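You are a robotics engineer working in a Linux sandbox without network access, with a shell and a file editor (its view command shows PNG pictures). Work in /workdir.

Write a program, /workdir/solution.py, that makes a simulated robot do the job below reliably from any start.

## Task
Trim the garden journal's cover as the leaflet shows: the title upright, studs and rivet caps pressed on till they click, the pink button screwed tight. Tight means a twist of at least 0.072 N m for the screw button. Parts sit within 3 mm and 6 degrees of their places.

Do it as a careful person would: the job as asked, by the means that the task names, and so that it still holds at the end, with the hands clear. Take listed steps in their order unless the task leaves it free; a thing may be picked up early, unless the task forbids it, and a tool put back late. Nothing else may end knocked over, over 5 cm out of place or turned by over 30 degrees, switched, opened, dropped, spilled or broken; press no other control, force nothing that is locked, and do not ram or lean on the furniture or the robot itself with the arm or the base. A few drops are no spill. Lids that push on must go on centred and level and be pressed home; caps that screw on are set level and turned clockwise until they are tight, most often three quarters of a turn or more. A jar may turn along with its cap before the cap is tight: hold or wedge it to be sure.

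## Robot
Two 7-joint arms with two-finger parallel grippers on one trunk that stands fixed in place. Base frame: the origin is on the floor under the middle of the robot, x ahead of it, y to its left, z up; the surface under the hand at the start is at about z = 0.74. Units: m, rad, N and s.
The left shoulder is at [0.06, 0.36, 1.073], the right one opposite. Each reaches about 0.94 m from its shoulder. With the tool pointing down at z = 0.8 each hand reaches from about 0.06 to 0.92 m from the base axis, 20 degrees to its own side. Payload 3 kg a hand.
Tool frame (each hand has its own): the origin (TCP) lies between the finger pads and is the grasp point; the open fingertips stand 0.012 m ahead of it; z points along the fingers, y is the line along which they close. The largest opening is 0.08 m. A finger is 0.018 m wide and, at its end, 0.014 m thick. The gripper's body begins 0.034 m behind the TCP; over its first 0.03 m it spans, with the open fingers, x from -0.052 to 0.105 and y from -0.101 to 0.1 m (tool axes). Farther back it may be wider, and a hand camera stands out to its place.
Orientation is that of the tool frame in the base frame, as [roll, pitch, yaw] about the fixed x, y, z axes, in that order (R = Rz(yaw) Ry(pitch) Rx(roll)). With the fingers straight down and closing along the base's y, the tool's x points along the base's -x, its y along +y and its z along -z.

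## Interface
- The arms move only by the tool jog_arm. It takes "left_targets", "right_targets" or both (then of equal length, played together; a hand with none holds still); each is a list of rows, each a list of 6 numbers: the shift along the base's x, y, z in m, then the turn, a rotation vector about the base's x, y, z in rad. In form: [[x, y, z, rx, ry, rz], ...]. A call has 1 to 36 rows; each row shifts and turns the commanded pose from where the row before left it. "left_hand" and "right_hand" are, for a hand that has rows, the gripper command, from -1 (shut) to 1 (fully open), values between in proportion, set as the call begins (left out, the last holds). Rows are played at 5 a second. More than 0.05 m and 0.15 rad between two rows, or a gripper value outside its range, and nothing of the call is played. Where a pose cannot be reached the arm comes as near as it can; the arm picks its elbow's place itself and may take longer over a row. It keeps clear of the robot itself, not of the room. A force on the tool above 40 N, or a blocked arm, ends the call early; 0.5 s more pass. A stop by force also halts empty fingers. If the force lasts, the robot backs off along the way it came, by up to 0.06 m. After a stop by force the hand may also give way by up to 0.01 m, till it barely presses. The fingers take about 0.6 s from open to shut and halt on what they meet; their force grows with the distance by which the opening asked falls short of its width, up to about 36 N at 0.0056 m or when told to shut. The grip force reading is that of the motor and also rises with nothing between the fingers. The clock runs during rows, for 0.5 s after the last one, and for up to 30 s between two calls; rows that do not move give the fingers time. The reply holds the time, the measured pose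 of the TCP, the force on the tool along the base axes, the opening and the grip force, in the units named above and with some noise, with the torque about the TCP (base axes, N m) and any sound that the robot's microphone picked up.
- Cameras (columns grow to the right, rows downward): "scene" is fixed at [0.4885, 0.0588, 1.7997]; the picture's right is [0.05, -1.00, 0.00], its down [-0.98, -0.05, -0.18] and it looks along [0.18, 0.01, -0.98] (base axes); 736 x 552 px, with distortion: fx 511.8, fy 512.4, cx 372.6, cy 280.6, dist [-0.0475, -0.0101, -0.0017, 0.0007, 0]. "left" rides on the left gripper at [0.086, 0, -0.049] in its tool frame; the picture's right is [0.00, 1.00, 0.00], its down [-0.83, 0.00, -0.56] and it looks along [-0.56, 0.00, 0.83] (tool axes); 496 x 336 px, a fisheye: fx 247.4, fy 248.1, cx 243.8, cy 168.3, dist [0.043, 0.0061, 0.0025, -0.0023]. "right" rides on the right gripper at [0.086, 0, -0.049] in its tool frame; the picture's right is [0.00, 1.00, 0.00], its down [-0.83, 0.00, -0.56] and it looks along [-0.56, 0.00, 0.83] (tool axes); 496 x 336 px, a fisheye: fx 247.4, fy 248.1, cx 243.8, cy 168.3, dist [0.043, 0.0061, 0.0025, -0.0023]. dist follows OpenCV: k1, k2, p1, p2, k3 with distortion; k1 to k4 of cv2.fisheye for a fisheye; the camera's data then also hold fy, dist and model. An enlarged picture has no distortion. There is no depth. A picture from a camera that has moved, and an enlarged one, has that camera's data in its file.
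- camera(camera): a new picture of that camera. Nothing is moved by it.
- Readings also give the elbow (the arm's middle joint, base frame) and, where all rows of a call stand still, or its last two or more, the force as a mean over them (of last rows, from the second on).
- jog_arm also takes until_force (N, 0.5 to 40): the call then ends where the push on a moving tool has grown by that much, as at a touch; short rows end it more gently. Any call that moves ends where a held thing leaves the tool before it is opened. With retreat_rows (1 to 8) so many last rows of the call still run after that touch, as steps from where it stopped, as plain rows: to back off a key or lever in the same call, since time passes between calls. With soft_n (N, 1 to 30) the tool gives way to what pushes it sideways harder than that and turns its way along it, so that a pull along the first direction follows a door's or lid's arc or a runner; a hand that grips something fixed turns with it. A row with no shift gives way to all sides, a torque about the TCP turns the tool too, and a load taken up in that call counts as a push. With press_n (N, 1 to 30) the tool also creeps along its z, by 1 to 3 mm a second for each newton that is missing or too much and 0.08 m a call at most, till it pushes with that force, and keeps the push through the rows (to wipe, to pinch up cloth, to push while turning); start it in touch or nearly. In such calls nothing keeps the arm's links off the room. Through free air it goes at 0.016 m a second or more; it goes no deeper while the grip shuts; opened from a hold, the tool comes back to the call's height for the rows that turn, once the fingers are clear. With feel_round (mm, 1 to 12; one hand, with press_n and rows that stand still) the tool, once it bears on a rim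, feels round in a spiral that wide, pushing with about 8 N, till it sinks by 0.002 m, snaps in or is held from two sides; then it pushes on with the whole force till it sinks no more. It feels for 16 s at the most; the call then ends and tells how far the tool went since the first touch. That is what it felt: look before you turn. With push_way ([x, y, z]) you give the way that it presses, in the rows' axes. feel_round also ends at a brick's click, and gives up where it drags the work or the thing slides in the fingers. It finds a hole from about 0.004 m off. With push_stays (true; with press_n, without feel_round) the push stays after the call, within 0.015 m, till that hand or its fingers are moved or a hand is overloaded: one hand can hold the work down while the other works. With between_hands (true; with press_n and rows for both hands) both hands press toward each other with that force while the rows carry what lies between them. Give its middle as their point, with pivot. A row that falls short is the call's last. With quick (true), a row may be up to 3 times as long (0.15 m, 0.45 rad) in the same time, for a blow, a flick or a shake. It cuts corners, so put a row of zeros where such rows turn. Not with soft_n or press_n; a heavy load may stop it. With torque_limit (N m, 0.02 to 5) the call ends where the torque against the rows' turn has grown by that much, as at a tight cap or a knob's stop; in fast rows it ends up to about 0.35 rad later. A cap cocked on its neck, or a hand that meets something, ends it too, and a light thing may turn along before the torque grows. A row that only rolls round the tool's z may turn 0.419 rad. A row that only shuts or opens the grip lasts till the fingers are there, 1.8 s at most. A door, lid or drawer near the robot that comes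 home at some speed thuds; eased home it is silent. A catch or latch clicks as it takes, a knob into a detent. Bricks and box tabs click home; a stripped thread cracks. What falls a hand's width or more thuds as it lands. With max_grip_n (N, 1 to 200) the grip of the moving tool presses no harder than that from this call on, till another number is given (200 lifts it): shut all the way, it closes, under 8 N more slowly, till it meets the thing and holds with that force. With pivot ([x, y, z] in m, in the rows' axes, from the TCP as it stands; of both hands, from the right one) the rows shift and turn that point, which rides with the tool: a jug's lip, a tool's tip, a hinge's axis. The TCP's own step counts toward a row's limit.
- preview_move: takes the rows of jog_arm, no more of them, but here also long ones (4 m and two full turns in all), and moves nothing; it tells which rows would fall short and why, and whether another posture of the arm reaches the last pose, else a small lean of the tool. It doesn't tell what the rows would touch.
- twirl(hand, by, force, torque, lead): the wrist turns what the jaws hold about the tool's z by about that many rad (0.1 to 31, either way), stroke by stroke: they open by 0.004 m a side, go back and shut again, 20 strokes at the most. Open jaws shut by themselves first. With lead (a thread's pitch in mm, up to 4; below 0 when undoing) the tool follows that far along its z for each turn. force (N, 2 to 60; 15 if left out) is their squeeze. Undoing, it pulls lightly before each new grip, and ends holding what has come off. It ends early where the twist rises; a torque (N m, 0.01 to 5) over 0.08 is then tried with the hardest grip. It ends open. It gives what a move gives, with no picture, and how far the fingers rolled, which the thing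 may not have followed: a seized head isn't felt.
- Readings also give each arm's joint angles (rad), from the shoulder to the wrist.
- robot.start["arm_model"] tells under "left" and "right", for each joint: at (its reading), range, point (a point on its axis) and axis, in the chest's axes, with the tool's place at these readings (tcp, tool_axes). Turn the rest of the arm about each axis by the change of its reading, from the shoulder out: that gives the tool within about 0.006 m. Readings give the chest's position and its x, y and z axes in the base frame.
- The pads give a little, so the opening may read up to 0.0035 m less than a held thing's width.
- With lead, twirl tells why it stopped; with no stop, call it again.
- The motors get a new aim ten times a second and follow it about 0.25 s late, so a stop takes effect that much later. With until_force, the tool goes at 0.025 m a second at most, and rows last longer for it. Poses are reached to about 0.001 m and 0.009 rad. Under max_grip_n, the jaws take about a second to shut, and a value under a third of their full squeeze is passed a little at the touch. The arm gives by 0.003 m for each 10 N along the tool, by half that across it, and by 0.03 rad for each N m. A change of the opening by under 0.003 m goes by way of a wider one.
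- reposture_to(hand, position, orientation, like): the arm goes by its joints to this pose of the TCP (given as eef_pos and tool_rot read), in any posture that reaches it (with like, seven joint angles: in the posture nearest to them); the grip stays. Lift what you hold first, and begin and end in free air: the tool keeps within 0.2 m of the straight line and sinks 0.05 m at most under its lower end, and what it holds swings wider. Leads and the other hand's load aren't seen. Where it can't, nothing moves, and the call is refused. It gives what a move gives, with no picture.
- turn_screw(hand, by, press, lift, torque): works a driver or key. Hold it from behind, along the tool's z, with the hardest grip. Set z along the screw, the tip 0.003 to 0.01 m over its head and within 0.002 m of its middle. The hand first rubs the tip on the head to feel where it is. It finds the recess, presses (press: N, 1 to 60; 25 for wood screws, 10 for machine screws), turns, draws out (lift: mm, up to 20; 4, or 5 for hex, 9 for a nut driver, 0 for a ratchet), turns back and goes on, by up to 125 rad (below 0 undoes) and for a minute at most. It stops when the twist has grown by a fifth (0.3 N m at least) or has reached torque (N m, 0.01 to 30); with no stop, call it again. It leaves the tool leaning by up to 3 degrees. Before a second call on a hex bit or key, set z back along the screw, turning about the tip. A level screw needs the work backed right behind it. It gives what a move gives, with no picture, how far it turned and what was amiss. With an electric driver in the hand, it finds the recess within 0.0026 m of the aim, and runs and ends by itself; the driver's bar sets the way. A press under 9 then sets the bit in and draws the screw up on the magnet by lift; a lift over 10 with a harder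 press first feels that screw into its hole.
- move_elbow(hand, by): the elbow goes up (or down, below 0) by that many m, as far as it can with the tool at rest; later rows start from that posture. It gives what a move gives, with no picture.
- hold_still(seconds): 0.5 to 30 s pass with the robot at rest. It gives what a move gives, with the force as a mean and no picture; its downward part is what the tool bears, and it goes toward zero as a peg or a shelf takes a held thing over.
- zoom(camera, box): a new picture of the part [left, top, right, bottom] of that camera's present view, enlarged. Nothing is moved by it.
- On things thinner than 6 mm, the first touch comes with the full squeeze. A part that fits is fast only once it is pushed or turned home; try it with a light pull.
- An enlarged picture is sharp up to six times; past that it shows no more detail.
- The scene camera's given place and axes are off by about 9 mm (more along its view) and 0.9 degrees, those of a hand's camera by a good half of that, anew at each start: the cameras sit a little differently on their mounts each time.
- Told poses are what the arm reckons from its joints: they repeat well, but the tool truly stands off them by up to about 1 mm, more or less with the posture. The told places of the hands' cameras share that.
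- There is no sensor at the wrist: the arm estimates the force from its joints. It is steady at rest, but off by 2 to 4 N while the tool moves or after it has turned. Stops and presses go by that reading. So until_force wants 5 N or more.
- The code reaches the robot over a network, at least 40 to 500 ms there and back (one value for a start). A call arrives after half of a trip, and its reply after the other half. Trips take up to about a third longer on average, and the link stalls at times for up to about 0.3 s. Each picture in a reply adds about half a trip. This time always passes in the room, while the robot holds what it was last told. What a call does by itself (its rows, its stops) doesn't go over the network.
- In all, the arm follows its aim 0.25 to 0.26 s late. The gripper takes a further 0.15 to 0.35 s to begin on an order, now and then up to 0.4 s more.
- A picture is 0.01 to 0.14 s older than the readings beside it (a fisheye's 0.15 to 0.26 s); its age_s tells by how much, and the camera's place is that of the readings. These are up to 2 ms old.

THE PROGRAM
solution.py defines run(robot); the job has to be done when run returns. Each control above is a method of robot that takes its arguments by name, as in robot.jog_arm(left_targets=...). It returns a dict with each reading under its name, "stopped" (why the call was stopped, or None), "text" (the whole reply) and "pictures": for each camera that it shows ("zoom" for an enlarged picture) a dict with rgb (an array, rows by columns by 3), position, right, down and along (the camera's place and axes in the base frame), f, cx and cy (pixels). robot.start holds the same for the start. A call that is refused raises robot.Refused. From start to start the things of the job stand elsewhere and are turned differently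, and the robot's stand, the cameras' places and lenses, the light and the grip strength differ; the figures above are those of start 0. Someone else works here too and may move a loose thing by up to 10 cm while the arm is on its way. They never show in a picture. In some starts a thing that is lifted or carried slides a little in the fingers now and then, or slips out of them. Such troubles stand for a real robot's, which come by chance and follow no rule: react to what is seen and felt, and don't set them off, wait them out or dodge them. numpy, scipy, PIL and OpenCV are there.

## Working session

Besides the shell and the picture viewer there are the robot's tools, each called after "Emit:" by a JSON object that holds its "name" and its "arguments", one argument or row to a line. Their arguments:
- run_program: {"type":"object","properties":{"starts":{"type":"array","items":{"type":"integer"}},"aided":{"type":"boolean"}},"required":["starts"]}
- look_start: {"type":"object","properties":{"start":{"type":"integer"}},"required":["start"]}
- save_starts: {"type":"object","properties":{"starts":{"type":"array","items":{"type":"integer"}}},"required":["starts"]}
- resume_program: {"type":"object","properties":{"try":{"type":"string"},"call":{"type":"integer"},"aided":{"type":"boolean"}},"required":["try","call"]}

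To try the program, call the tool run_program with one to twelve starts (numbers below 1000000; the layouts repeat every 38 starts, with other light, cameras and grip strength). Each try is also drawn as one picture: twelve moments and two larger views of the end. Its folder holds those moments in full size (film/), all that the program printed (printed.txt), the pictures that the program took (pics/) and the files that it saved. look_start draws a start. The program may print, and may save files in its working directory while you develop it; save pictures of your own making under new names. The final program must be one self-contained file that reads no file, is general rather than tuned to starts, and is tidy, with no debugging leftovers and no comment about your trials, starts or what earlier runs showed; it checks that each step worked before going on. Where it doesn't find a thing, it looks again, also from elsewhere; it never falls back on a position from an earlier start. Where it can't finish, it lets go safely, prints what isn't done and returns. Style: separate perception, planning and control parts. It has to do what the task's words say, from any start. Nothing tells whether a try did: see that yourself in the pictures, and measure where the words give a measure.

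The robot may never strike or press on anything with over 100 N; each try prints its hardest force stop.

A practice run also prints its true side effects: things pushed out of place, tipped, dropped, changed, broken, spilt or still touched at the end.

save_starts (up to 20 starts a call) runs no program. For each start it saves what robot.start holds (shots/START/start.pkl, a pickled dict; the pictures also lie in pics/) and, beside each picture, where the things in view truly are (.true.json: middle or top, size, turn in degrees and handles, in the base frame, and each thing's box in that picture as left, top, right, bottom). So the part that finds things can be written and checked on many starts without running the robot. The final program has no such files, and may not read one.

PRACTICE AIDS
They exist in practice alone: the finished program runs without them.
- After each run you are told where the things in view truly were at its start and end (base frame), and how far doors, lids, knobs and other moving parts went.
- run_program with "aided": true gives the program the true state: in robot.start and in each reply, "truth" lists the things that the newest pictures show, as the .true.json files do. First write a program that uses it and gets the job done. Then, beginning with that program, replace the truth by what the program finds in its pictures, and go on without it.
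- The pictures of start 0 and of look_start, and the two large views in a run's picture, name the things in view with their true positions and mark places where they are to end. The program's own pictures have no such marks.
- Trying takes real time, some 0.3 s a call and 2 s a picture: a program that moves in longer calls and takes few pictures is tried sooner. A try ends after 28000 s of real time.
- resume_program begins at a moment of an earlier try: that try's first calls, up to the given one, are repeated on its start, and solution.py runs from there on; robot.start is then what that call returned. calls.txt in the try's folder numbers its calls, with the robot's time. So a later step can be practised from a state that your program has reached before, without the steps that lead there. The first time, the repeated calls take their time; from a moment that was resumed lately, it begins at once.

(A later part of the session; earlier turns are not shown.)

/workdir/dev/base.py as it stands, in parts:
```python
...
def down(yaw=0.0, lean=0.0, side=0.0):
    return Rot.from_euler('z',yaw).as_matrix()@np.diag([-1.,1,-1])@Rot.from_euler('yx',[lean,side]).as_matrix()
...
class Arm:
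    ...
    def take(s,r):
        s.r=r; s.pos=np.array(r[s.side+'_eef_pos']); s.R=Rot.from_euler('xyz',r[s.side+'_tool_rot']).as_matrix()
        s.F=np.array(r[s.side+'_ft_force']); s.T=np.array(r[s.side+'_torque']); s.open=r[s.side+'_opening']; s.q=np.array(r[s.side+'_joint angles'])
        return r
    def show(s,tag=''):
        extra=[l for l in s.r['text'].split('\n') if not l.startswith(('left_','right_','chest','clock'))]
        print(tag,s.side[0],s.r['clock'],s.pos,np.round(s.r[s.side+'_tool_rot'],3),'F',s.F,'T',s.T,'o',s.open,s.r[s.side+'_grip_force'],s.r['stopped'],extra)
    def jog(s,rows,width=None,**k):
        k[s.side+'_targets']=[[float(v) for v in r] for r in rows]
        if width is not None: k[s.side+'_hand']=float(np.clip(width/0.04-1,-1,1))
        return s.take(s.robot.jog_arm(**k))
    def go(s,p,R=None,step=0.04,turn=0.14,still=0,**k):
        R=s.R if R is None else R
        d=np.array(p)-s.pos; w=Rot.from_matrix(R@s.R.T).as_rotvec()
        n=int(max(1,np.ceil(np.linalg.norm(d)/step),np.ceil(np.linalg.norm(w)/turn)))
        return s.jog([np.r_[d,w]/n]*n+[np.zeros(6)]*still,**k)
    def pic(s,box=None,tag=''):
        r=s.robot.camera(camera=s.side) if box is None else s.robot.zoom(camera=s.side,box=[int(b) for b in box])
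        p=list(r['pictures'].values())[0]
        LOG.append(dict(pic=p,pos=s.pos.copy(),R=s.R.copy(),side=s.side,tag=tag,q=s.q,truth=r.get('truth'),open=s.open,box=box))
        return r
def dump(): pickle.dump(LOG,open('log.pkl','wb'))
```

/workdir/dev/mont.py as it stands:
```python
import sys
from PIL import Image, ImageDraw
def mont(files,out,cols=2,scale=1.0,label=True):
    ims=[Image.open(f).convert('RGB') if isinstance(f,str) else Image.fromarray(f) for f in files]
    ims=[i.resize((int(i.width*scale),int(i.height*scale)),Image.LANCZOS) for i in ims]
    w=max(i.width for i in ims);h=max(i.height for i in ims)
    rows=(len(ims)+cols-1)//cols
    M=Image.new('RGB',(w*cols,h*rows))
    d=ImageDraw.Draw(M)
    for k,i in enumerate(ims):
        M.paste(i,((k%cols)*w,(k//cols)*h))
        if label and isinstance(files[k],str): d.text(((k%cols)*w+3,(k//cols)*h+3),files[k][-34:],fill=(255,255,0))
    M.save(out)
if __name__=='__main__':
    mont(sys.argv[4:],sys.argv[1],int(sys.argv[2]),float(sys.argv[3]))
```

View /workdir/v/a.png

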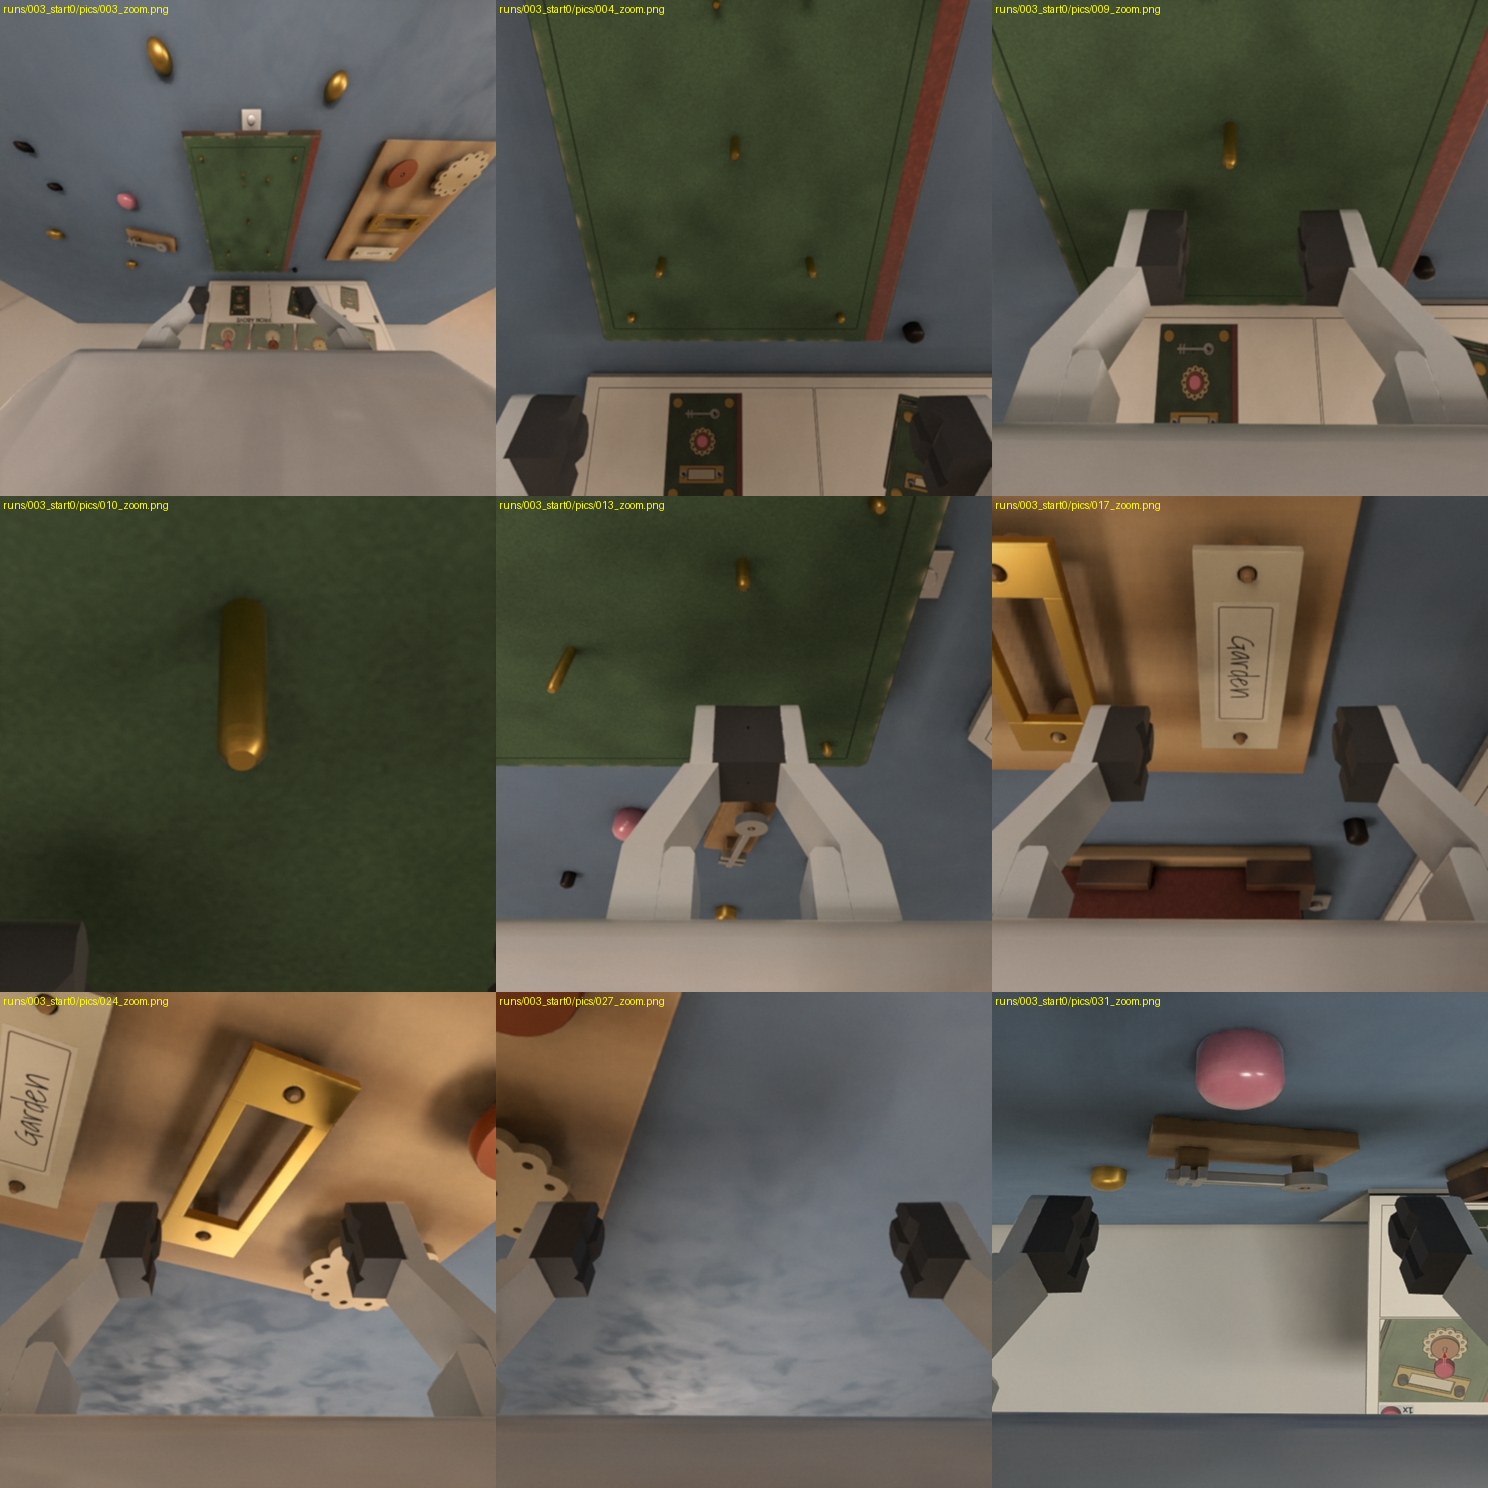

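```bash
cd /workdir; cat >> dev/base.py <<'E'
def fish_px(cam,v):
    v=np.asarray(v,float); r=np.hypot(v[0],v[1]); th=np.arctan2(r,v[2]); k=cam['dist']
    td=th*(1+k[0]*th**2+k[1]*th**4+k[2]*th**6+k[3]*th**8)
    return np.array([cam['cx']+cam['f']*td*v[0]/max(r,1e-9),cam['cy']+cam['fy']*td*v[1]/max(r,1e-9)])
def look(A,P,half,tag=''):
    cam=A.robot.start['pictures'][A.side]
    st=A.robot.start; R0=Rot.from_euler('xyz',st[A.side+'_tool_rot']).as_matrix()
    Rc=R0.T@np.array([cam['right'],cam['down'],cam['along']]).T; tc=R0.T@(cam['position']-st[A.side+'_eef_pos'])
    v=Rc.T@(A.R.T@(np.array(P)-A.pos)-tc); u=fish_px(cam,v)
    u=np.clip(u,half,[496-half,336-half])
    return A.pic([u[0]-half,u[1]-half,u[0]+half,u[1]+half],tag)
def aim(A,P,dist,yaw,lean,side=0,**k):
    R=down(yaw,lean,side); 
    A.go(np.array(P)-R@(np.array([0.086,0,-0.049])+dist*np.array([-0.56,0,0.83])),R,**k)
E
cat > dev/e2.py <<'E'
def run(robot):
    L=Arm(robot,'left');R=Arm(robot,'right')
    J=[0.74,0.05,0.785]
    for A,s in ((L,1),(R,-1)):
        for yaw,lean,d,side in ((0,0,.22,0),(0,0.55,.20,0),(-0.8*s,0.3,.20,0),(-1.57*s,0,.2,0),(-1.57*s,0.5,.22,0),(-0.7*s,-0.2,.22,0.3),(0.7*s,0,.2,0),(0,0.2,.17,-0.3)):
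            aim(A,J,d,yaw,lean,side); A.show()
            look(A,J,125,'J')
        A.go([0.55,0.25*s,0.95],down(0))
        for w in (0.0,0.02,0.05):
            A.jog([np.zeros(6)]*4,width=w); A.show()
            look(A,A.pos+A.R@[0.005,0,0.003],45 if w<0.01 else 60 if w<0.03 else 100,'F')
        look(A,A.pos+A.R@[0.005,0.03,0.003],42,'F')
        if s==1:
            for P in ([0.811,0.305,0.758],[0.746,0.307,0.759],[0.675,0.343,0.759],[0.673,0.26,0.76]):
                for yaw,lean in ((0,0.55),(0,-0.3),(-1.2,0)):
                    aim(A,P,0.14 if lean>0 else 0.16,yaw,lean); look(A,P,85 if P[0]>0.7 else 55,'P')
            A.go([0.55,0.35,0.95],down(0))
    for P in ([0.789,-0.154,0.759],[0.71,-0.16,0.748],[0.774,-0.347,0.746],[0.639,-0.264,0.745]):
        for yaw,lean in ((0,0.55),(0,-0.45),(1.2,0)):
            aim(R,P,0.14 if lean>=0 else 0.19,yaw,lean); look(R,P,75 if P[2]>0.75 else 42,'Q')
    R.go([0.6,-0.1,0.95],down(0),width=0.08)
    aim(L,[0.6,-0.14,0.95],0.25,-1.3,-0.9);L.show();look(L,[0.6,-0.14,0.95],42,'G')
    dump()
E
cat dev/base.py dev/e2.py > solution.py
```

```text
(no output)
```

Emit:
{"name": "run_program", "arguments": {
  "starts": [0],
  "aided": true
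}}

```text
start 0: the program ran to its end; ended at 139 s after 100 calls; force stops 0; side effects: none; picture: runs/004_start0/film.png
truly, at the start (base frame, m): title card middle [0.811, 0.305, 0.758], turned -91.0 degrees; label frame middle [0.746, 0.307, 0.759], turned -91.0 degrees; lace rosette middle [0.675, 0.343, 0.759], turned -91.0 degrees; copper bezel middle [0.673, 0.26, 0.76], turned -91.0 degrees; key charm middle [0.789, -0.154, 0.759], turned -104.0 degrees; corner stud middle [0.855, -0.237, 0.746], turned -89.0 degrees; corner stud middle [0.57, -0.045, 0.746], turned -159.0 degrees; corner stud middle [0.59, 0.145, 0.746], turned -32.0 degrees; corner stud middle [0.774, -0.347, 0.746], turned 62.0 degrees; rivet cap middle [0.639, -0.264, 0.745], turned 177.0 degrees; rivet cap middle [0.688, -0.268, 0.745], turned 158.0 degrees; rivet cap middle [0.874, 0.162, 0.745], turned 74.0 degrees; screw button middle [0.71, -0.16, 0.748], turned 102.0 degrees; peg board middle [0.739, 0.307, 0.751], turned -91.0 degrees; garden journal middle [0.74, 0.05, 0.774], turned -90.0 degrees
truly, at the end (base frame, m): title card middle [0.811, 0.305, 0.758], turned -91.0 degrees; label frame middle [0.746, 0.307, 0.759], turned -91.0 degrees; lace rosette middle [0.675, 0.343, 0.759], turned -91.0 degrees; copper bezel middle [0.673, 0.26, 0.76], turned -91.0 degrees; key charm middle [0.789, -0.154, 0.759], turned -104.0 degrees; corner stud middle [0.855, -0.237, 0.746], turned -89.0 degrees; corner stud middle [0.57, -0.045, 0.746], turned -159.0 degrees; corner stud middle [0.59, 0.145, 0.746], turned -32.0 degrees; corner stud middle [0.774, -0.347, 0.746], turned 62.0 degrees; rivet cap middle [0.639, -0.264, 0.745], turned 177.0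 degrees; rivet cap middle [0.688, -0.268, 0.745], turned 158.0 degrees; rivet cap middle [0.874, 0.162, 0.745], turned 74.0 degrees; screw button middle [0.71, -0.16, 0.748], turned 102.0 degrees; garden journal middle [0.74, 0.05, 0.774], turned -90.0 degrees; charm rest middle [0.789, -0.153, 0.751], turned -104.0 degrees; peg board middle [0.739, 0.307, 0.751], turned -91.0 degrees
ne ["right joints allow a turn about the tool's z of: [1.571, -4.538]"]
 r 72.0 [0.7232 0.0492 0.9132] [-3.142 -0.143 -3.14 ] F [-0.5 -1.4  0.5] T [ 0.12 -0.07  0.07] o 0.0799 0.0 None ['right hand out of reach, approached as far as the arm can: row 2 (row 2: the arm is stretched; short by 0.019 m and 0.122 rad)', "right joints allow a turn about the tool's z of: [1.571, -4.189]"]
 r 73.2 [0.7221 0.0491 0.9129] [-3.14  -0.145 -3.123] F [ 0.5 -0.5 -0.3] T [0.18 0.08 0.09] o 0.0799 0.1 None ['right hand out of reach, approached as far as the arm can: row 1 (row 1: the arm is stretched; short by 0.005 m and 0.122 rad)', "right joints allow a turn about the tool's z of: [1.571, -4.189]"]
 r 76.8 [0.7398 0.0246 0.9018] [ 3.138  0.    -1.571] F [-0.1 -0.3 -0.2] T [ 0.07 -0.14 -0.08] o 0.0799 0.1 None ["right joints allow a turn about the tool's z of: [3.316, -2.793]"]
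 r 78.3 [0.7401 0.0406 0.9069] [ 3.142 -0.147 -1.576] F [ 0.5 -0.4  1.1] T [ 0.18  0.27 -0.09] o 0.0799 0.1 None ['right hand out of reach, approached as far as the arm can: row 2 (row 2: the arm is stretched; short by 0.012 m and 0.105 rad)', "right joints allow a turn about the tool's z of: [3.142, -2.618]"]
 r 80.9 [0.668  0.0375 0.9036] [-2.834  0.192 -2.382] F [ 1.2 -0.4  0. ] T [0.07 0.1  0.03] o 0.0799 0.0 None ["right joints allow a turn about the tool's z of: [2.618, -4.014]"]
 r 84.2 [0.7197 0.0672 0.9025] [ 3.140e+00 -3.000e-03  2.444e+00] F [-0.7 -2.9 -0.1] T [ 0.24 -0.12 -0.07] o 0.0799 0.0 None ["right joints allow a turn about the tool's z of: [0.873, -5.061]"]
 r 86.5 [0.7486 0.0223 0.8733] [ 2.831 -0.185 -3.077] F [0.3 0.1 1. ] T [-0.05  0.02 -0.03] o 0.0799 0.1 None ["right joints allow a turn about the tool's z of: [1.745, -4.189]"]
 r 93.2 [ 0.5496 -0.2502  0.9493] [ 3.140e+00 -2.000e-03  3.134e+00] F [ 1.8 -1.8  0.7] T [ 0.29  0.14 -0.08] o 0.0 24.1 None ["right joints allow a turn about the tool's z of: [1.745, -3.84]"]
 r 95.3 [ 0.5496 -0.2502  0.9494] [ 3.140e+00 -2.000e-03  3.134e+00] F [ 1.5 -1.6  0.3] T [ 0.24  0.09 -0.12] o 0.0202 0.0 None ["right joints allow a turn about the tool's z of: [1.745, -3.84]"]
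 r 97.5 [ 0.5496 -0.2502  0.9494] [ 3.140e+00 -2.000e-03  3.134e+00] F [ 1.5 -1.5  0.1] T [ 0.24  0.11 -0.09] o 0.05 0.1 None ["right joints allow a turn about the tool's z of: [1.745, -3.84]"]
 l 138.5 [0.5576 0.0116 1.0061] [3.131 0.9   1.836] F [-0.5  1.4  1.6] T [ 0.17  0.18 -0.5 ] o 0.05 0.1 None ["left joints allow a turn about the tool's z of: [1.571, -4.014]"]
```

```bash
cd /workdir; cat > dev/s2.py <<'E'
import pickle,sys
sys.path.insert(0,'dev')
from mont import mont
L=pickle.load(open('runs/004_start0/log.pkl','rb'))
for i,l in enumerate(L): print(i,l['side'],l['tag'],l['pic']['f'],end=' | ')
mont([l['pic']['rgb'] for l in L if l['tag'] in 'FG'],'v/a.png',3,0.9)
mont([l['pic']['rgb'] for l in L if l['tag'] in 'PQ'],'v/b.png',6,0.55)
E
python3 dev/s2.py
```

```text
0 left J 416.3 | 1 left J 414.2 | 2 left J 414.2 | 3 left J 416.3 | 4 left J 415.6 | 5 left J 417.3 | 6 left J 416.8 | 7 left J 415.9 | 8 left F 1147.1 | 9 left F 843.2 | 10 left F 502.0 | 11 left F 1121.1 | 12 left P 589.9 | 13 left P 671.1 | 14 left P 671.6 | 15 left P 638.3 | 16 left P 671.1 | 17 left P 672.0 | 18 left P 1083.0 | 19 left P 1083.0 | 20 left P 1081.9 | 21 left P 1083.0 | 22 left P 1083.0 | 23 left P 1081.9 | 24 right J 416.8 | 25 right J 415.9 | 26 right J 415.4 | 27 right J 417.0 | 28 right J 416.8 | 29 right J 416.3 | 30 right J 417.3 | 31 right J 417.0 | 32 right F 1147.1 | 33 right F 843.2 | 34 right F 502.0 | 35 right F 1118.5 | 36 right Q 682.2 | 37 right Q 772.2 | 38 right Q 773.4 | 39 right Q 1361.6 | 40 right Q 1436.7 | 41 right Q 1434.6 | 42 right Q 1194.1 | 43 right Q 1434.6 | 44 right Q 1434.6 | 45 right Q 1436.7 | 46 right Q 1436.7 | 47 right Q 1434.6 | 48 left G 1436.7 | 
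```

View /workdir/v/a.png

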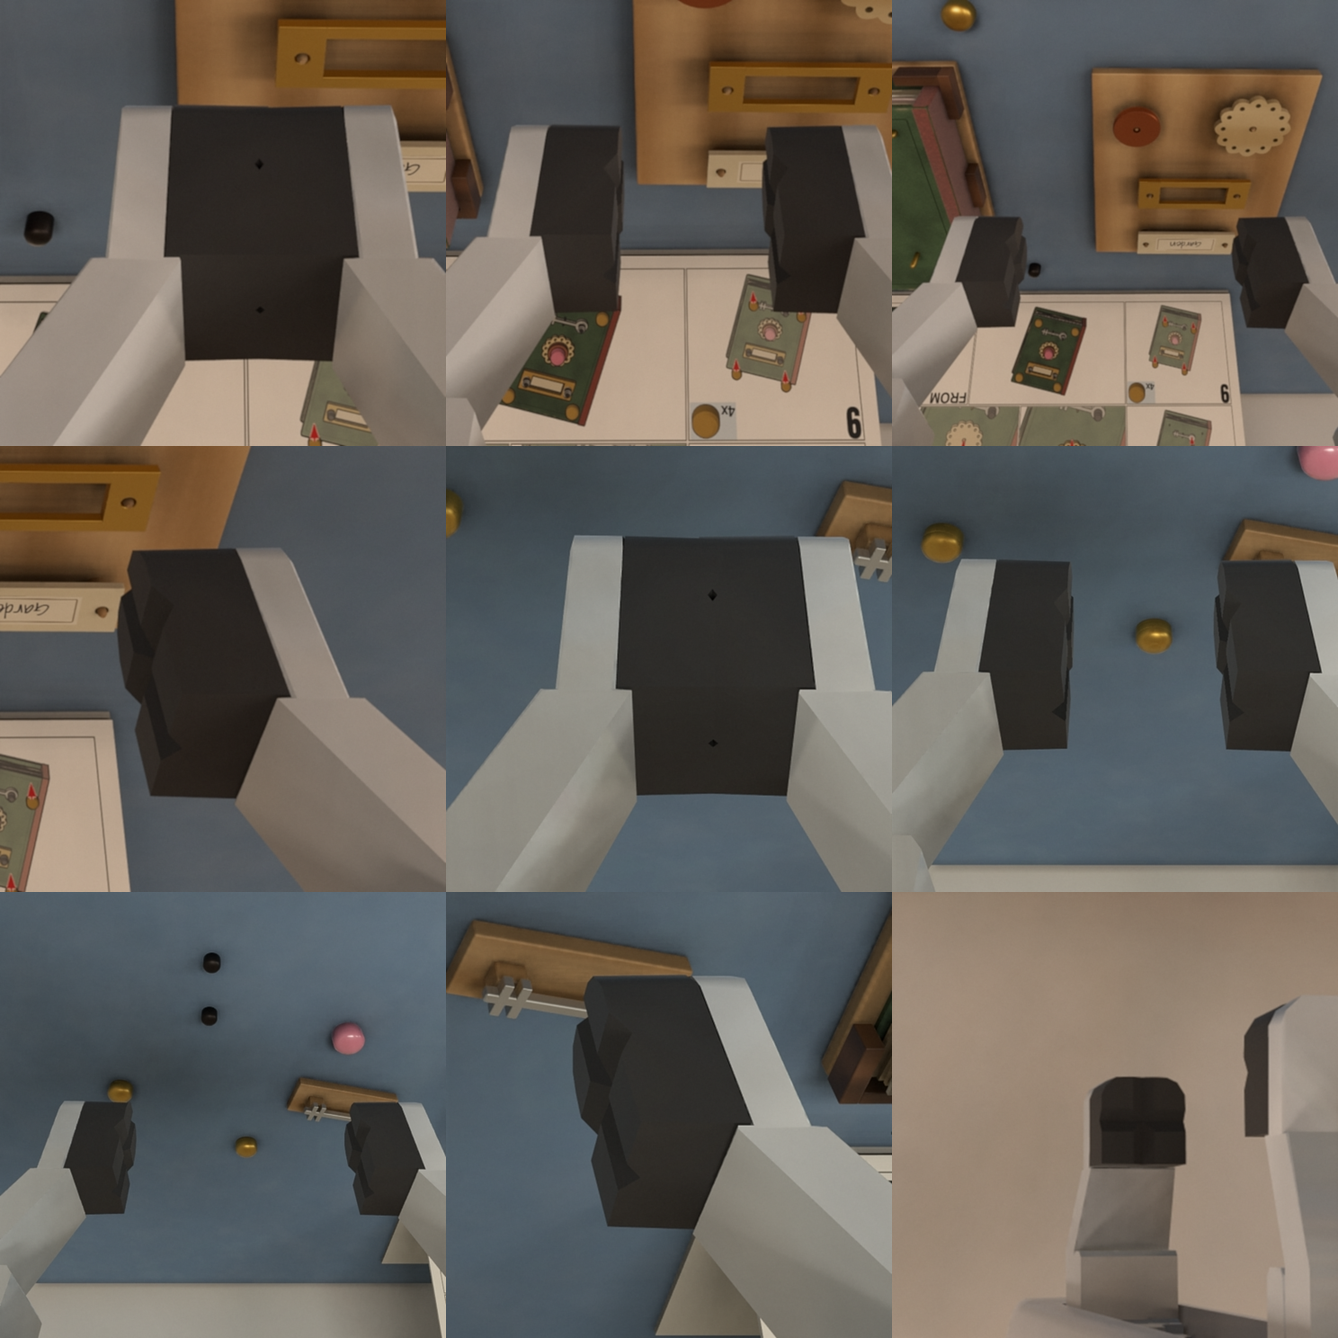

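View /workdir/v/b.png

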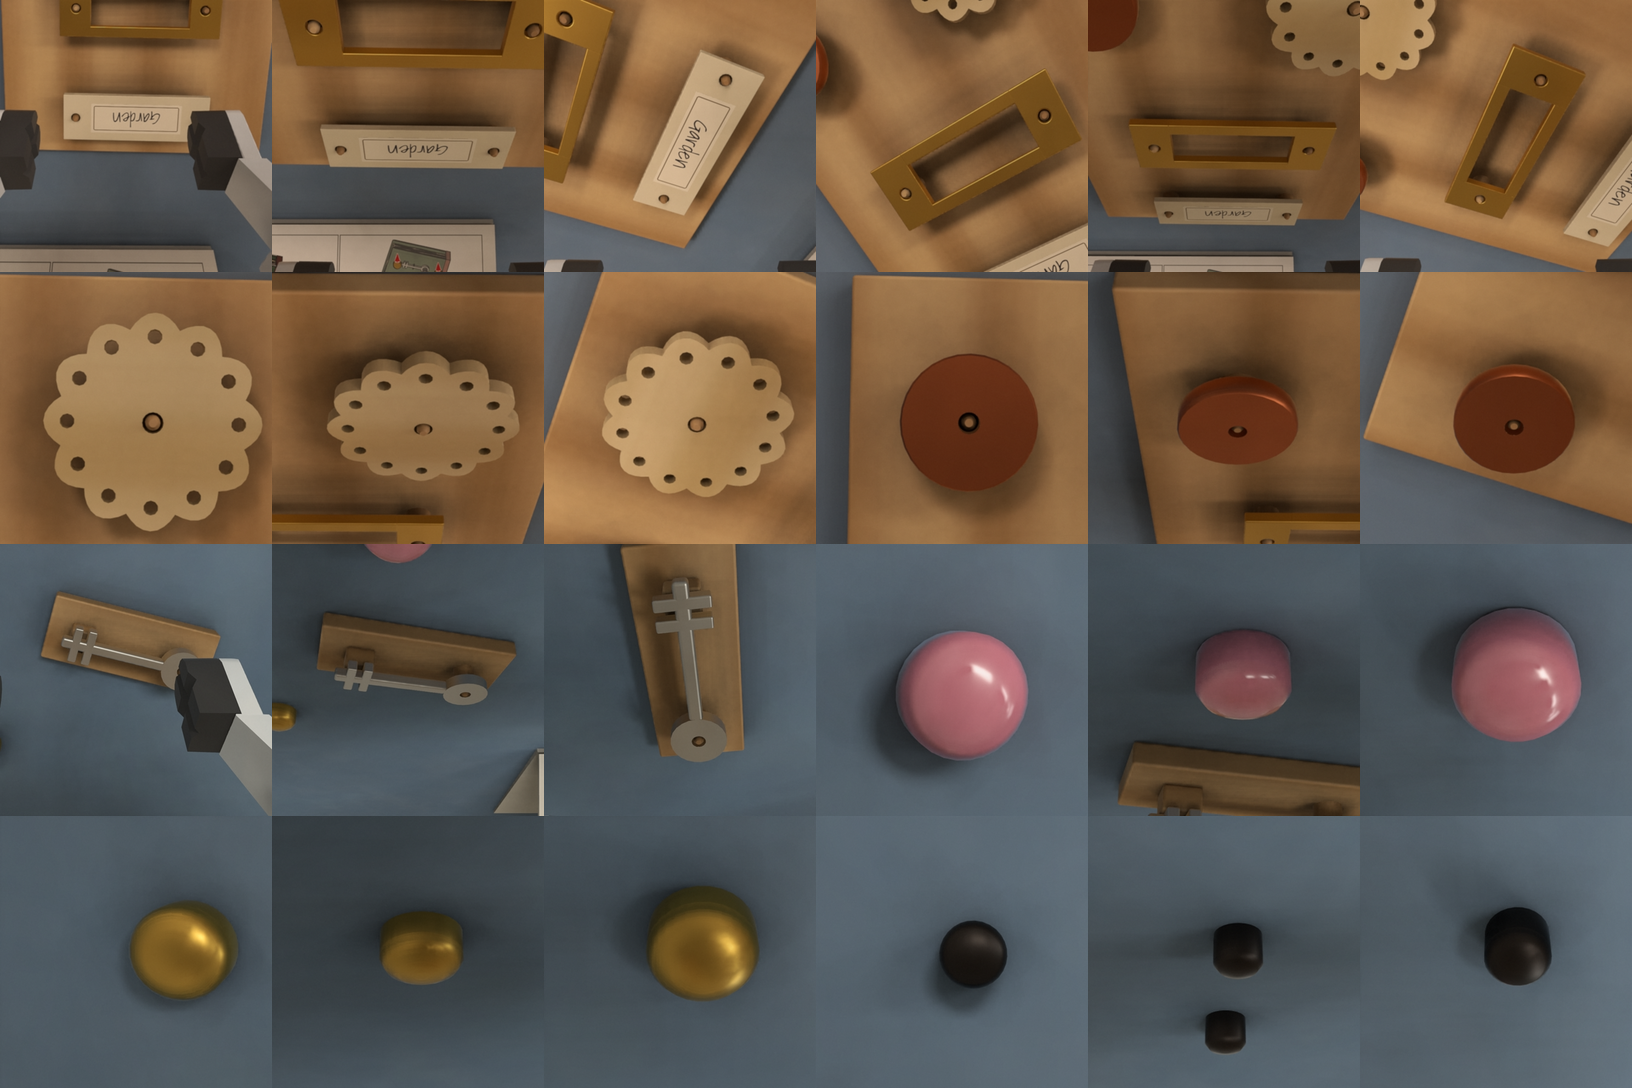

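```bash
cd /workdir; cat > dev/geo.py <<'E'
import pickle,sys,numpy as np,cv2
from scipy.spatial.transform import Rotation as Rot
from scipy.optimize import least_squares
from scipy import ndimage
sys.path.insert(0,'/workdir/dev')
from mont import mont
np.set_printoptions(precision=4,suppress=True,linewidth=170)
def camRt(p,c=np.zeros(6)):
    R=np.array([p['right'],p['down'],p['along']]).T
    R=Rot.from_matrix(R).as_matrix()
    return R@Rot.from_rotvec(c[3:6]).as_matrix(), p['position']+R@c[:3]
def proj(p,P,c=np.zeros(6),fs=1):
    R,t=camRt(p,c); v=(np.asarray(P)-t)@R
    return v[...,:2]/v[...,2:]*p['f']*fs+[p['cx'],p['cy']]
def plane(p,uv,z,c=np.zeros(6)):
    R,t=camRt(p,c); uv=np.atleast_2d(uv); d=np.c_[(uv-[p['cx'],p['cy']])/p['f'],np.ones(len(uv))]@R.T
    return t+d*((z-t[2])/d[:,2:])
E
cat > dev/s3.py <<'E'
from geo import *
import json
L3=pickle.load(open('runs/003_start0/log.pkl','rb'))
# pixel convention between zoom levels
for a,b in ((1,2),(3,4)):
    A,B=L3[a]['pic'],L3[b]['pic']
    s=A['f']/B['f']; M=np.array([[s,0,A['cx']-s*B['cx']],[0,s,A['cy']-s*B['cy']]],np.float32)
    ga=cv2.cvtColor(A['rgb'],cv2.COLOR_RGB2GRAY).astype(np.float32); gb=cv2.GaussianBlur(cv2.cvtColor(B['rgb'],cv2.COLOR_RGB2GRAY).astype(np.float32),(0,0),0.7/s)
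    cc,M2=cv2.findTransformECC(gb,ga,M.copy(),cv2.MOTION_TRANSLATION,(3,200,1e-7),None,1)
    print(s,cc,M2[:,2]-M[:,2], 'if corner convention',-0.5+0.5*s)
p=json.load(open('runs/001_start0/pics/006_zoom.json')); p['position']=np.array(p['position'])
uv=np.array([(1007,89),(1225,98),(989,422),(1213,433),(1041,156),(1185,161),(1107,274),(1052,381),(1116,375),(1115,395),(987,70),(1248,82),(966,445),(1236,457),(957,52),(1262,65),(933,460),(1250,476),(976,53)])-[736,0]
P=plane(p,uv,0.787); d=P-P[6]; a=np.arctan2(*(d[0]+d[1]-d[2]-d[3])[[1,0]]); print(P[6],a); print(d@Rot.from_euler('z',a).as_matrix()*1000)
L=pickle.load(open('runs/004_start0/log.pkl','rb'))
ims=[]
for l in L:
    if l['tag']=='J':
        f=np.log(l['pic']['rgb'].astype(np.float32)+8); b=f[...,0]-0.5*f[...,1]-0.5*f[...,2]
        ims+= [l['pic']['rgb'],np.dstack([np.clip(b*250+50,0,255).astype(np.uint8)]*3)]
mont(ims[:4]+ims[22:26],'v/a.png',4,0.8)
E
python3 dev/s3.py
```

```text
0.2620611551528879 0.9942553960380969 [-0.168  -0.4072] if corner convention -0.368969422423556
0.27532869296210366 0.991138912209914 [-0.0716  0.4906] if corner convention -0.36233565351894814
[0.7415 0.0352 0.787 ] 0.0023456417496537465
[[ 90.4439  52.8708   0.    ]
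 [ 91.1946 -53.6827   0.    ]
 [-75.0119  52.7953   0.    ]
 [-74.9746 -53.6072   0.    ]
 [ 57.2968  34.6009   0.    ]
 [ 58.2835 -35.3628   0.    ]
 [  0.       0.       0.    ]
 [-53.6979  23.8801   0.    ]
 [-49.2567  -6.4493   0.    ]
 [-58.9758  -6.3909   0.    ]
 [ 99.6607  63.155    0.    ]
 [ 99.9259 -64.6389   0.    ]
 [-86.6101  63.0869   0.    ]
 [-85.949  -64.8822   0.    ]
 [108.1492  78.3417   0.    ]
 [108.9735 -71.2088   0.    ]
 [-94.5769  78.2848   0.    ]
 [-94.7051 -71.7893   0.    ]
 [108.103   69.0101   0.    ]]
```

View /workdir/v/a.png

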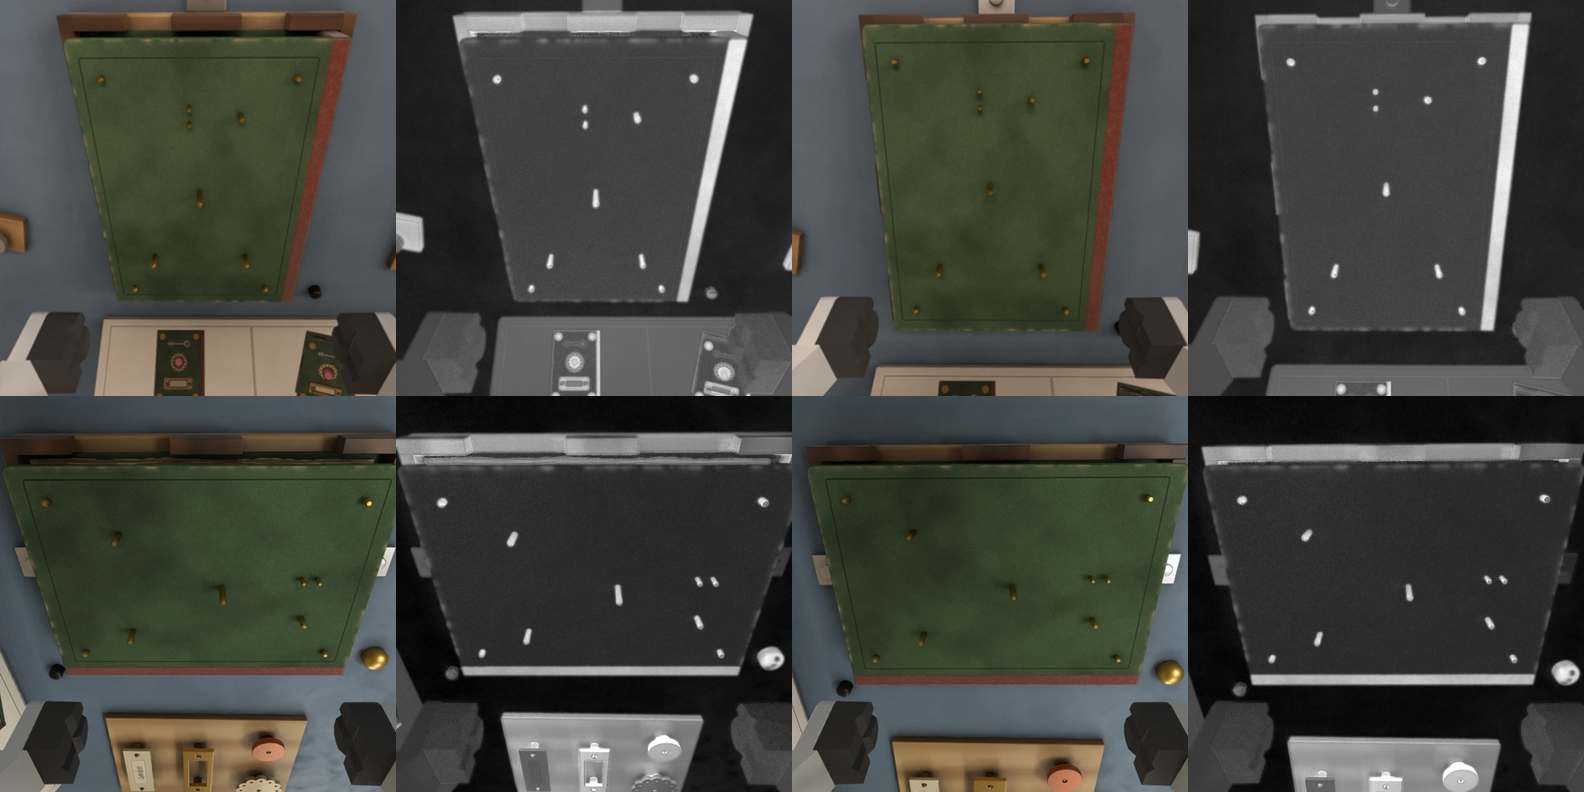

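```bash
cd /workdir; cat > dev/s4.py <<'E'
from geo import *
L=[l for l in pickle.load(open('runs/004_start0/log.pkl','rb')) if l['tag']=='J']
X0=np.array([[91,53.5,.004],[91,-53.5,.004],[-75,53.5,.004],[-75,-53.5,.004],[58,35,.007],[58,-35,.007],[0,0,.008],[-54,24,.006],[-49,-6.4,.003],[-59,-6.4,.003]])*[1e-3,1e-3,1]+[0.732,0.046,0.782]
obs=[];blobs=[]
for k,l in enumerate(L):
    p=l['pic']; f=np.log(p['rgb'].astype(np.float32)+8); b=cv2.GaussianBlur(f[...,0]-0.5*f[...,1]-0.5*f[...,2],(0,0),0.6)
    uv=proj(p,X0); m=np.zeros(b.shape,np.uint8); cv2.fillConvexPoly(m,cv2.convexHull(uv.astype(np.int32)),1)
    b-=np.median(b[m>0])
    n,lab,st,ce=cv2.connectedComponentsWithStats((b>0.3).astype(np.uint8))
    ok=np.where((st[:,4]>15)&(st[:,4]<600))[0]; ce=ce[ok]
    best=min((np.minimum(np.linalg.norm(uv[:,None]+(c-uv[6])-ce[None],axis=2).min(1),20).sum(),tuple(c-uv[6])) for c in ce)
    D=np.linalg.norm(uv[:,None]+best[1]-ce[None],axis=2)
    for i in range(10):
        j=D[i].argmin()
        if D[i,j]<20 and D[:,j].argmin()==i and ce[j].min()>10 and ce[j].max()<485: obs.append((k,i,*ce[j])); blobs.append(lab==ok[j])
obs=np.array(obs);print(len(obs))
def res(x,side,fs=False):
    r=[]
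    X=x[7:].reshape(10,3)
    for k,l in enumerate(L):
        if l['side']!=side: continue
        o=obs[obs[:,0]==k]; r.append((proj(l['pic'],X[o[:,1].astype(int)],x[:6],1+x[6]*fs)-o[:,2:]).ravel())
    return np.concatenate(r)
C={}
for side in('left','right'):
  for fs in (1,0):
    s=least_squares(res,np.r_[np.zeros(7),X0.ravel()],args=(side,fs),loss='soft_l1',f_scale=0.5,x_scale=1e-3)
    print(side,s.x[:7]*1000,'rms',np.sqrt(np.mean(s.fun**2)),np.abs(s.fun).max())
  X=s.x[7:].reshape(10,3); print(X[6],'\n',np.round((X-X[6]).T*1000,2)); C[side]=s.x[:6]; C[side+'X']=X
  print([np.round((proj(l['pic'],X[obs[obs[:,0]==k][:,1].astype(int)],s.x[:6])-obs[obs[:,0]==k][:,2:]).mean(0),2).tolist() for k,l in enumerate(L) if l['side']==side])
pickle.dump(C,open('dev/cal0.pkl','wb'))
E
python3 dev/s4.py
```

```text
160
left [-2.7813 -2.178  -7.5073  6.6439 -6.3065 -0.8687 -6.3552] rms 0.790832326999998 2.9037262451475385
left [ -2.7426  -2.1927  -7.5356   6.4082  -6.4672  -0.5856 -39.8898] rms 0.798311380718981 2.9480204477201823
[0.7308 0.046  0.7904] 
 [[ 94.51  94.96 -74.46 -74.16  59.36  59.57   0.   -53.29 -48.5  -57.89]
 [ 54.6  -54.05  53.92 -54.39  35.38 -34.99   0.    23.99  -6.2   -6.22]
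 [ -7.07  -7.17  -6.83  -6.97  -2.97  -2.86   0.    -4.31  -5.73  -5.73]]
[[0.3, -1.0], [0.17, -0.24], [-0.0, 2.52], [-0.25, -0.14], [0.61, 0.18], [-1.12, 0.16], [-0.2, -0.01], [0.05, 0.03]]
right [-3.3023  0.0691 -6.3636  4.4377 -3.7222  0.3806 -7.6764] rms 0.4618937205978802 1.8077548682539941
right [-3.2923 -0.0634 -6.2684  3.7872 -3.5039 -0.0026 -8.2789] rms 0.46159914573287936 1.722314349711496
[0.7303 0.0458 0.7893] 
 [[ 94.75  94.75 -74.27 -74.27  59.43  59.42   0.   -53.16 -48.51 -57.92]
 [ 54.23 -54.34  54.15 -54.1   35.11 -35.18   0.    24.05  -6.    -5.99]
 [ -7.56  -7.66  -6.68  -6.81  -3.25  -3.17   0.    -3.98  -5.4   -5.28]]
[[1.1, 0.63], [-0.35, 0.01], [-0.05, -0.32], [0.2, -0.28], [0.01, 0.47], [-0.38, -0.21], [-0.08, -0.37], [0.05, 0.37]]
```

```bash
cd /workdir; cat > dev/e3.py <<'E'
def run(robot):
    L=Arm(robot,'left');R=Arm(robot,'right')
    J=np.array([0.7305,0.046,0.79])
    for A,s in ((L,1),(R,-1)):
        P=J+[0,0,0.04]
        A.go(P+[0,0,0.06],down(0))
        A.go(P,down(0)); A.show()
        look(A,J,42,'arrive');look(A,J,42,'again')
        A.jog([np.zeros(6)]*3); look(A,J,42,'settled')
        if s==1:
            for h in (30,50,61,80,100): look(A,J,h,'zoom%d'%h)
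            look(A,J+[0,0.01,0],42,'off');look(A,J+[0.01,0,0],42,'off')
        for d in ([.03,0,0],[-.03,0,0],[0,.03,0],[0,-.03,0]):
            A.jog([np.r_[d,0,0,0],np.zeros(6),np.zeros(6),-np.r_[d,0,0,0],np.zeros(6),np.zeros(6)]); A.show(); look(A,J,42,'from%s'%d)
        for yaw in (0.8,0,-0.8,-1.57,-2.3,0):
            A.go(P,down(yaw*s),still=2); A.show(); look(A,J,42,'yaw%s'%yaw)
        for by in (-0.05,-0.1,0.15):
            A.take(robot.move_elbow(hand=A.side,by=by)); A.jog([np.zeros(6)]*2); look(A,J,42,'elbow%s'%by)
        A.go(P+[0,0,0.08],down(0))
        A.go([0.55,0.3*s,0.95],down(0))
    dump()
E
cat dev/base.py dev/e3.py > solution.py
cat > dev/s5.py <<'E'
from geo import *
C=pickle.load(open('dev/cal0.pkl','rb'))
for l in pickle.load(open(sys.argv[1]+'/log.pkl','rb')):
    p=l['pic']; f=np.log(p['rgb'].astype(np.float32)+8); b=cv2.GaussianBlur(f[...,0]-0.5*f[...,1]-0.5*f[...,2],(0,0),p['f']/700)
    uv=proj(p,[0.7305,0.046,0.79],C[l['side']]); u,v=uv.astype(int); r=int(p['f']/10)
    b-=np.median(b[max(v-r,0):v+r,max(u-r,0):u+r])
    n,lab,st,ce=cv2.connectedComponentsWithStats((b>0.25).astype(np.uint8)); j=1+np.linalg.norm(ce[1:]-uv,axis=1).argmin()
    m=ndimage.binary_fill_holes(lab==j); c=np.array(ndimage.center_of_mass(m))[::-1]
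    print(l['side'],l['tag'].ljust(18),np.round((plane(p,c,0.79,C[l['side']])[0,:2]-[0.7305,0.046])*1000,2),p['position'],np.round(l['q'],2))
E
```

```text
(no output)
```

Emit:
{"name": "run_program", "arguments": {
  "starts": [0],
  "aided": true
}}

```text
start 0: the program ran to its end; ended at 98 s after 81 calls; force stops 0; side effects: none; picture: runs/005_start0/film.png
truly, at the start (base frame, m): title card middle [0.811, 0.305, 0.758], turned -91.0 degrees; label frame middle [0.746, 0.307, 0.759], turned -91.0 degrees; lace rosette middle [0.675, 0.343, 0.759], turned -91.0 degrees; copper bezel middle [0.673, 0.26, 0.76], turned -91.0 degrees; key charm middle [0.789, -0.154, 0.759], turned -104.0 degrees; corner stud middle [0.855, -0.237, 0.746], turned -89.0 degrees; corner stud middle [0.57, -0.045, 0.746], turned -159.0 degrees; corner stud middle [0.59, 0.145, 0.746], turned -32.0 degrees; corner stud middle [0.774, -0.347, 0.746], turned 62.0 degrees; rivet cap middle [0.639, -0.264, 0.745], turned 177.0 degrees; rivet cap middle [0.688, -0.268, 0.745], turned 158.0 degrees; rivet cap middle [0.874, 0.162, 0.745], turned 74.0 degrees; screw button middle [0.71, -0.16, 0.748], turned 102.0 degrees; peg board middle [0.739, 0.307, 0.751], turned -91.0 degrees; garden journal middle [0.74, 0.05, 0.774], turned -90.0 degrees
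truly, at the end (base frame, m): title card middle [0.811, 0.305, 0.758], turned -91.0 degrees; label frame middle [0.746, 0.307, 0.759], turned -91.0 degrees; lace rosette middle [0.675, 0.343, 0.759], turned -91.0 degrees; copper bezel middle [0.673, 0.26, 0.76], turned -91.0 degrees; key charm middle [0.789, -0.154, 0.759], turned -104.0 degrees; corner stud middle [0.855, -0.237, 0.746], turned -89.0 degrees; corner stud middle [0.57, -0.045, 0.746], turned -159.0 degrees; corner stud middle [0.59, 0.145, 0.746], turned -32.0 degrees; corner stud middle [0.774, -0.347, 0.746], turned 62.0 degrees; rivet cap middle [0.639, -0.264, 0.745], turned 177.0 degrees; rivet cap middle [0.688, -0.268, 0.745], turned 158.0 degrees; rivet cap middle [0.874, 0.162, 0.745], turned 74.0 degrees; screw button middle [0.71, -0.16, 0.748], turned 102.0 degrees; peg board middle [0.739, 0.307, 0.751], turned -91.0 degrees; charm rest middle [0.789, -0.153, 0.751], turned -104.0 degrees; garden journal middle [0.74, 0.05, 0.774], turned -90.0 degrees
s z of: [2.094, -4.189]"]
 l 34.8 [0.7309 0.0465 0.8306] [3.138 0.    3.14 ] F [ 0.  -0.7 -1. ] T [-0.1   0.14 -0.1 ] o 0.0799 0.0 None ["left joints allow a turn about the tool's z of: [4.538, -1.92]"]
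 r 53.8 [0.7301 0.0464 0.829 ] [-3.140e+00 -2.000e-03  3.141e+00] F [ 1.1 -2.4 -1.5] T [0.11 0.   0.  ] o 0.0799 0.1 None ["right joints allow a turn about the tool's z of: [1.571, -4.363]"]
 r 57.8 [0.7572 0.0451 0.829 ] [ 3.14  0.   -3.14] F [ 0.6 -1.6 -1.8] T [0.31 0.06 0.06] o 0.0799 0.0 None ['right hand out of reach, approached as far as the arm can: row 1 (row 1: the arm is stretched; short by 0.003 m and 0.0 rad)', "right joints allow a turn about the tool's z of: [1.571, -4.189]"]
 r 60.6 [0.7568 0.0453 0.8283] [-3.141  0.     3.141] F [ 1.3 -1.2  0. ] T [0.19 0.01 0.07] o 0.0799 0.1 None ["right joints allow a turn about the tool's z of: [1.571, -4.189]"]
 r 61.9 [0.7565 0.0464 0.8285] [3.141e+00 2.000e-03 3.141e+00] F [ 0.2 -1.8 -0.2] T [ 0.21 -0.09 -0.13] o 0.0799 0.0 None ['right hand out of reach, approached as far as the arm can: row 1 (row 1: the arm is stretched; short by 0.029 m and 0.0 rad)', "right joints allow a turn about the tool's z of: [1.571, -4.189]"]
 r 64.3 [0.7563 0.046  0.8287] [3.141 0.    3.141] F [ 0.5 -2.  -0.6] T [ 0.18  0.05 -0.01] o 0.0799 0.0 None ["right joints allow a turn about the tool's z of: [1.571, -4.189]"]
 r 67.0 [0.7307 0.0462 0.8299] [3.141e+00 3.000e-03 2.341e+00] F [ 0.  -2.5  0.1] T [ 0.3  -0.22 -0.02] o 0.0799 0.0 None ["right joints allow a turn about the tool's z of: [0.873, -5.236]"]
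 r 69.6 [0.7306 0.0463 0.8303] [-3.14  0.   -3.14] F [-0.2 -0.3 -0.8] T [ 0.07 -0.19  0.01] o 0.0799 0.0 None ["right joints allow a turn about the tool's z of: [1.571, -4.363]"]
 r 72.2 [0.7307 0.0458 0.8297] [-3.138e+00 -2.000e-03 -2.342e+00] F [0.1 0.  1.2] T [-0.06 -0.02  0.04] o 0.0799 0.1 None ["right joints allow a turn about the tool's z of: [2.443, -3.665]"]
 r 74.9 [0.7311 0.0459 0.8304] [ 3.137e+00 -3.000e-03 -1.571e+00] F [ 0.8 -1.3 -1. ] T [0.07 0.03 0.01] o 0.0799 0.0 None ["right joints allow a turn about the tool's z of: [3.142, -2.793]"]
 r 77.5 [0.7301 0.0456 0.8299] [ 3.14e+00  2.00e-03 -8.43e-01] F [ 1.1  0.7 -0.5] T [-0.14  0.12  0.03] o 0.0799 0.0 None ["right joints allow a turn about the tool's z of: [4.014, -2.094]"]
 r 82.3 [0.7305 0.046  0.8298] [ 3.138  0.    -3.142] F [-1.  -2.1 -0.8] T [ 0.18 -0.22  0.12] o 0.0799 0.0 None ["right joints allow a turn about the tool's z of: [1.571, -4.363]"]
```

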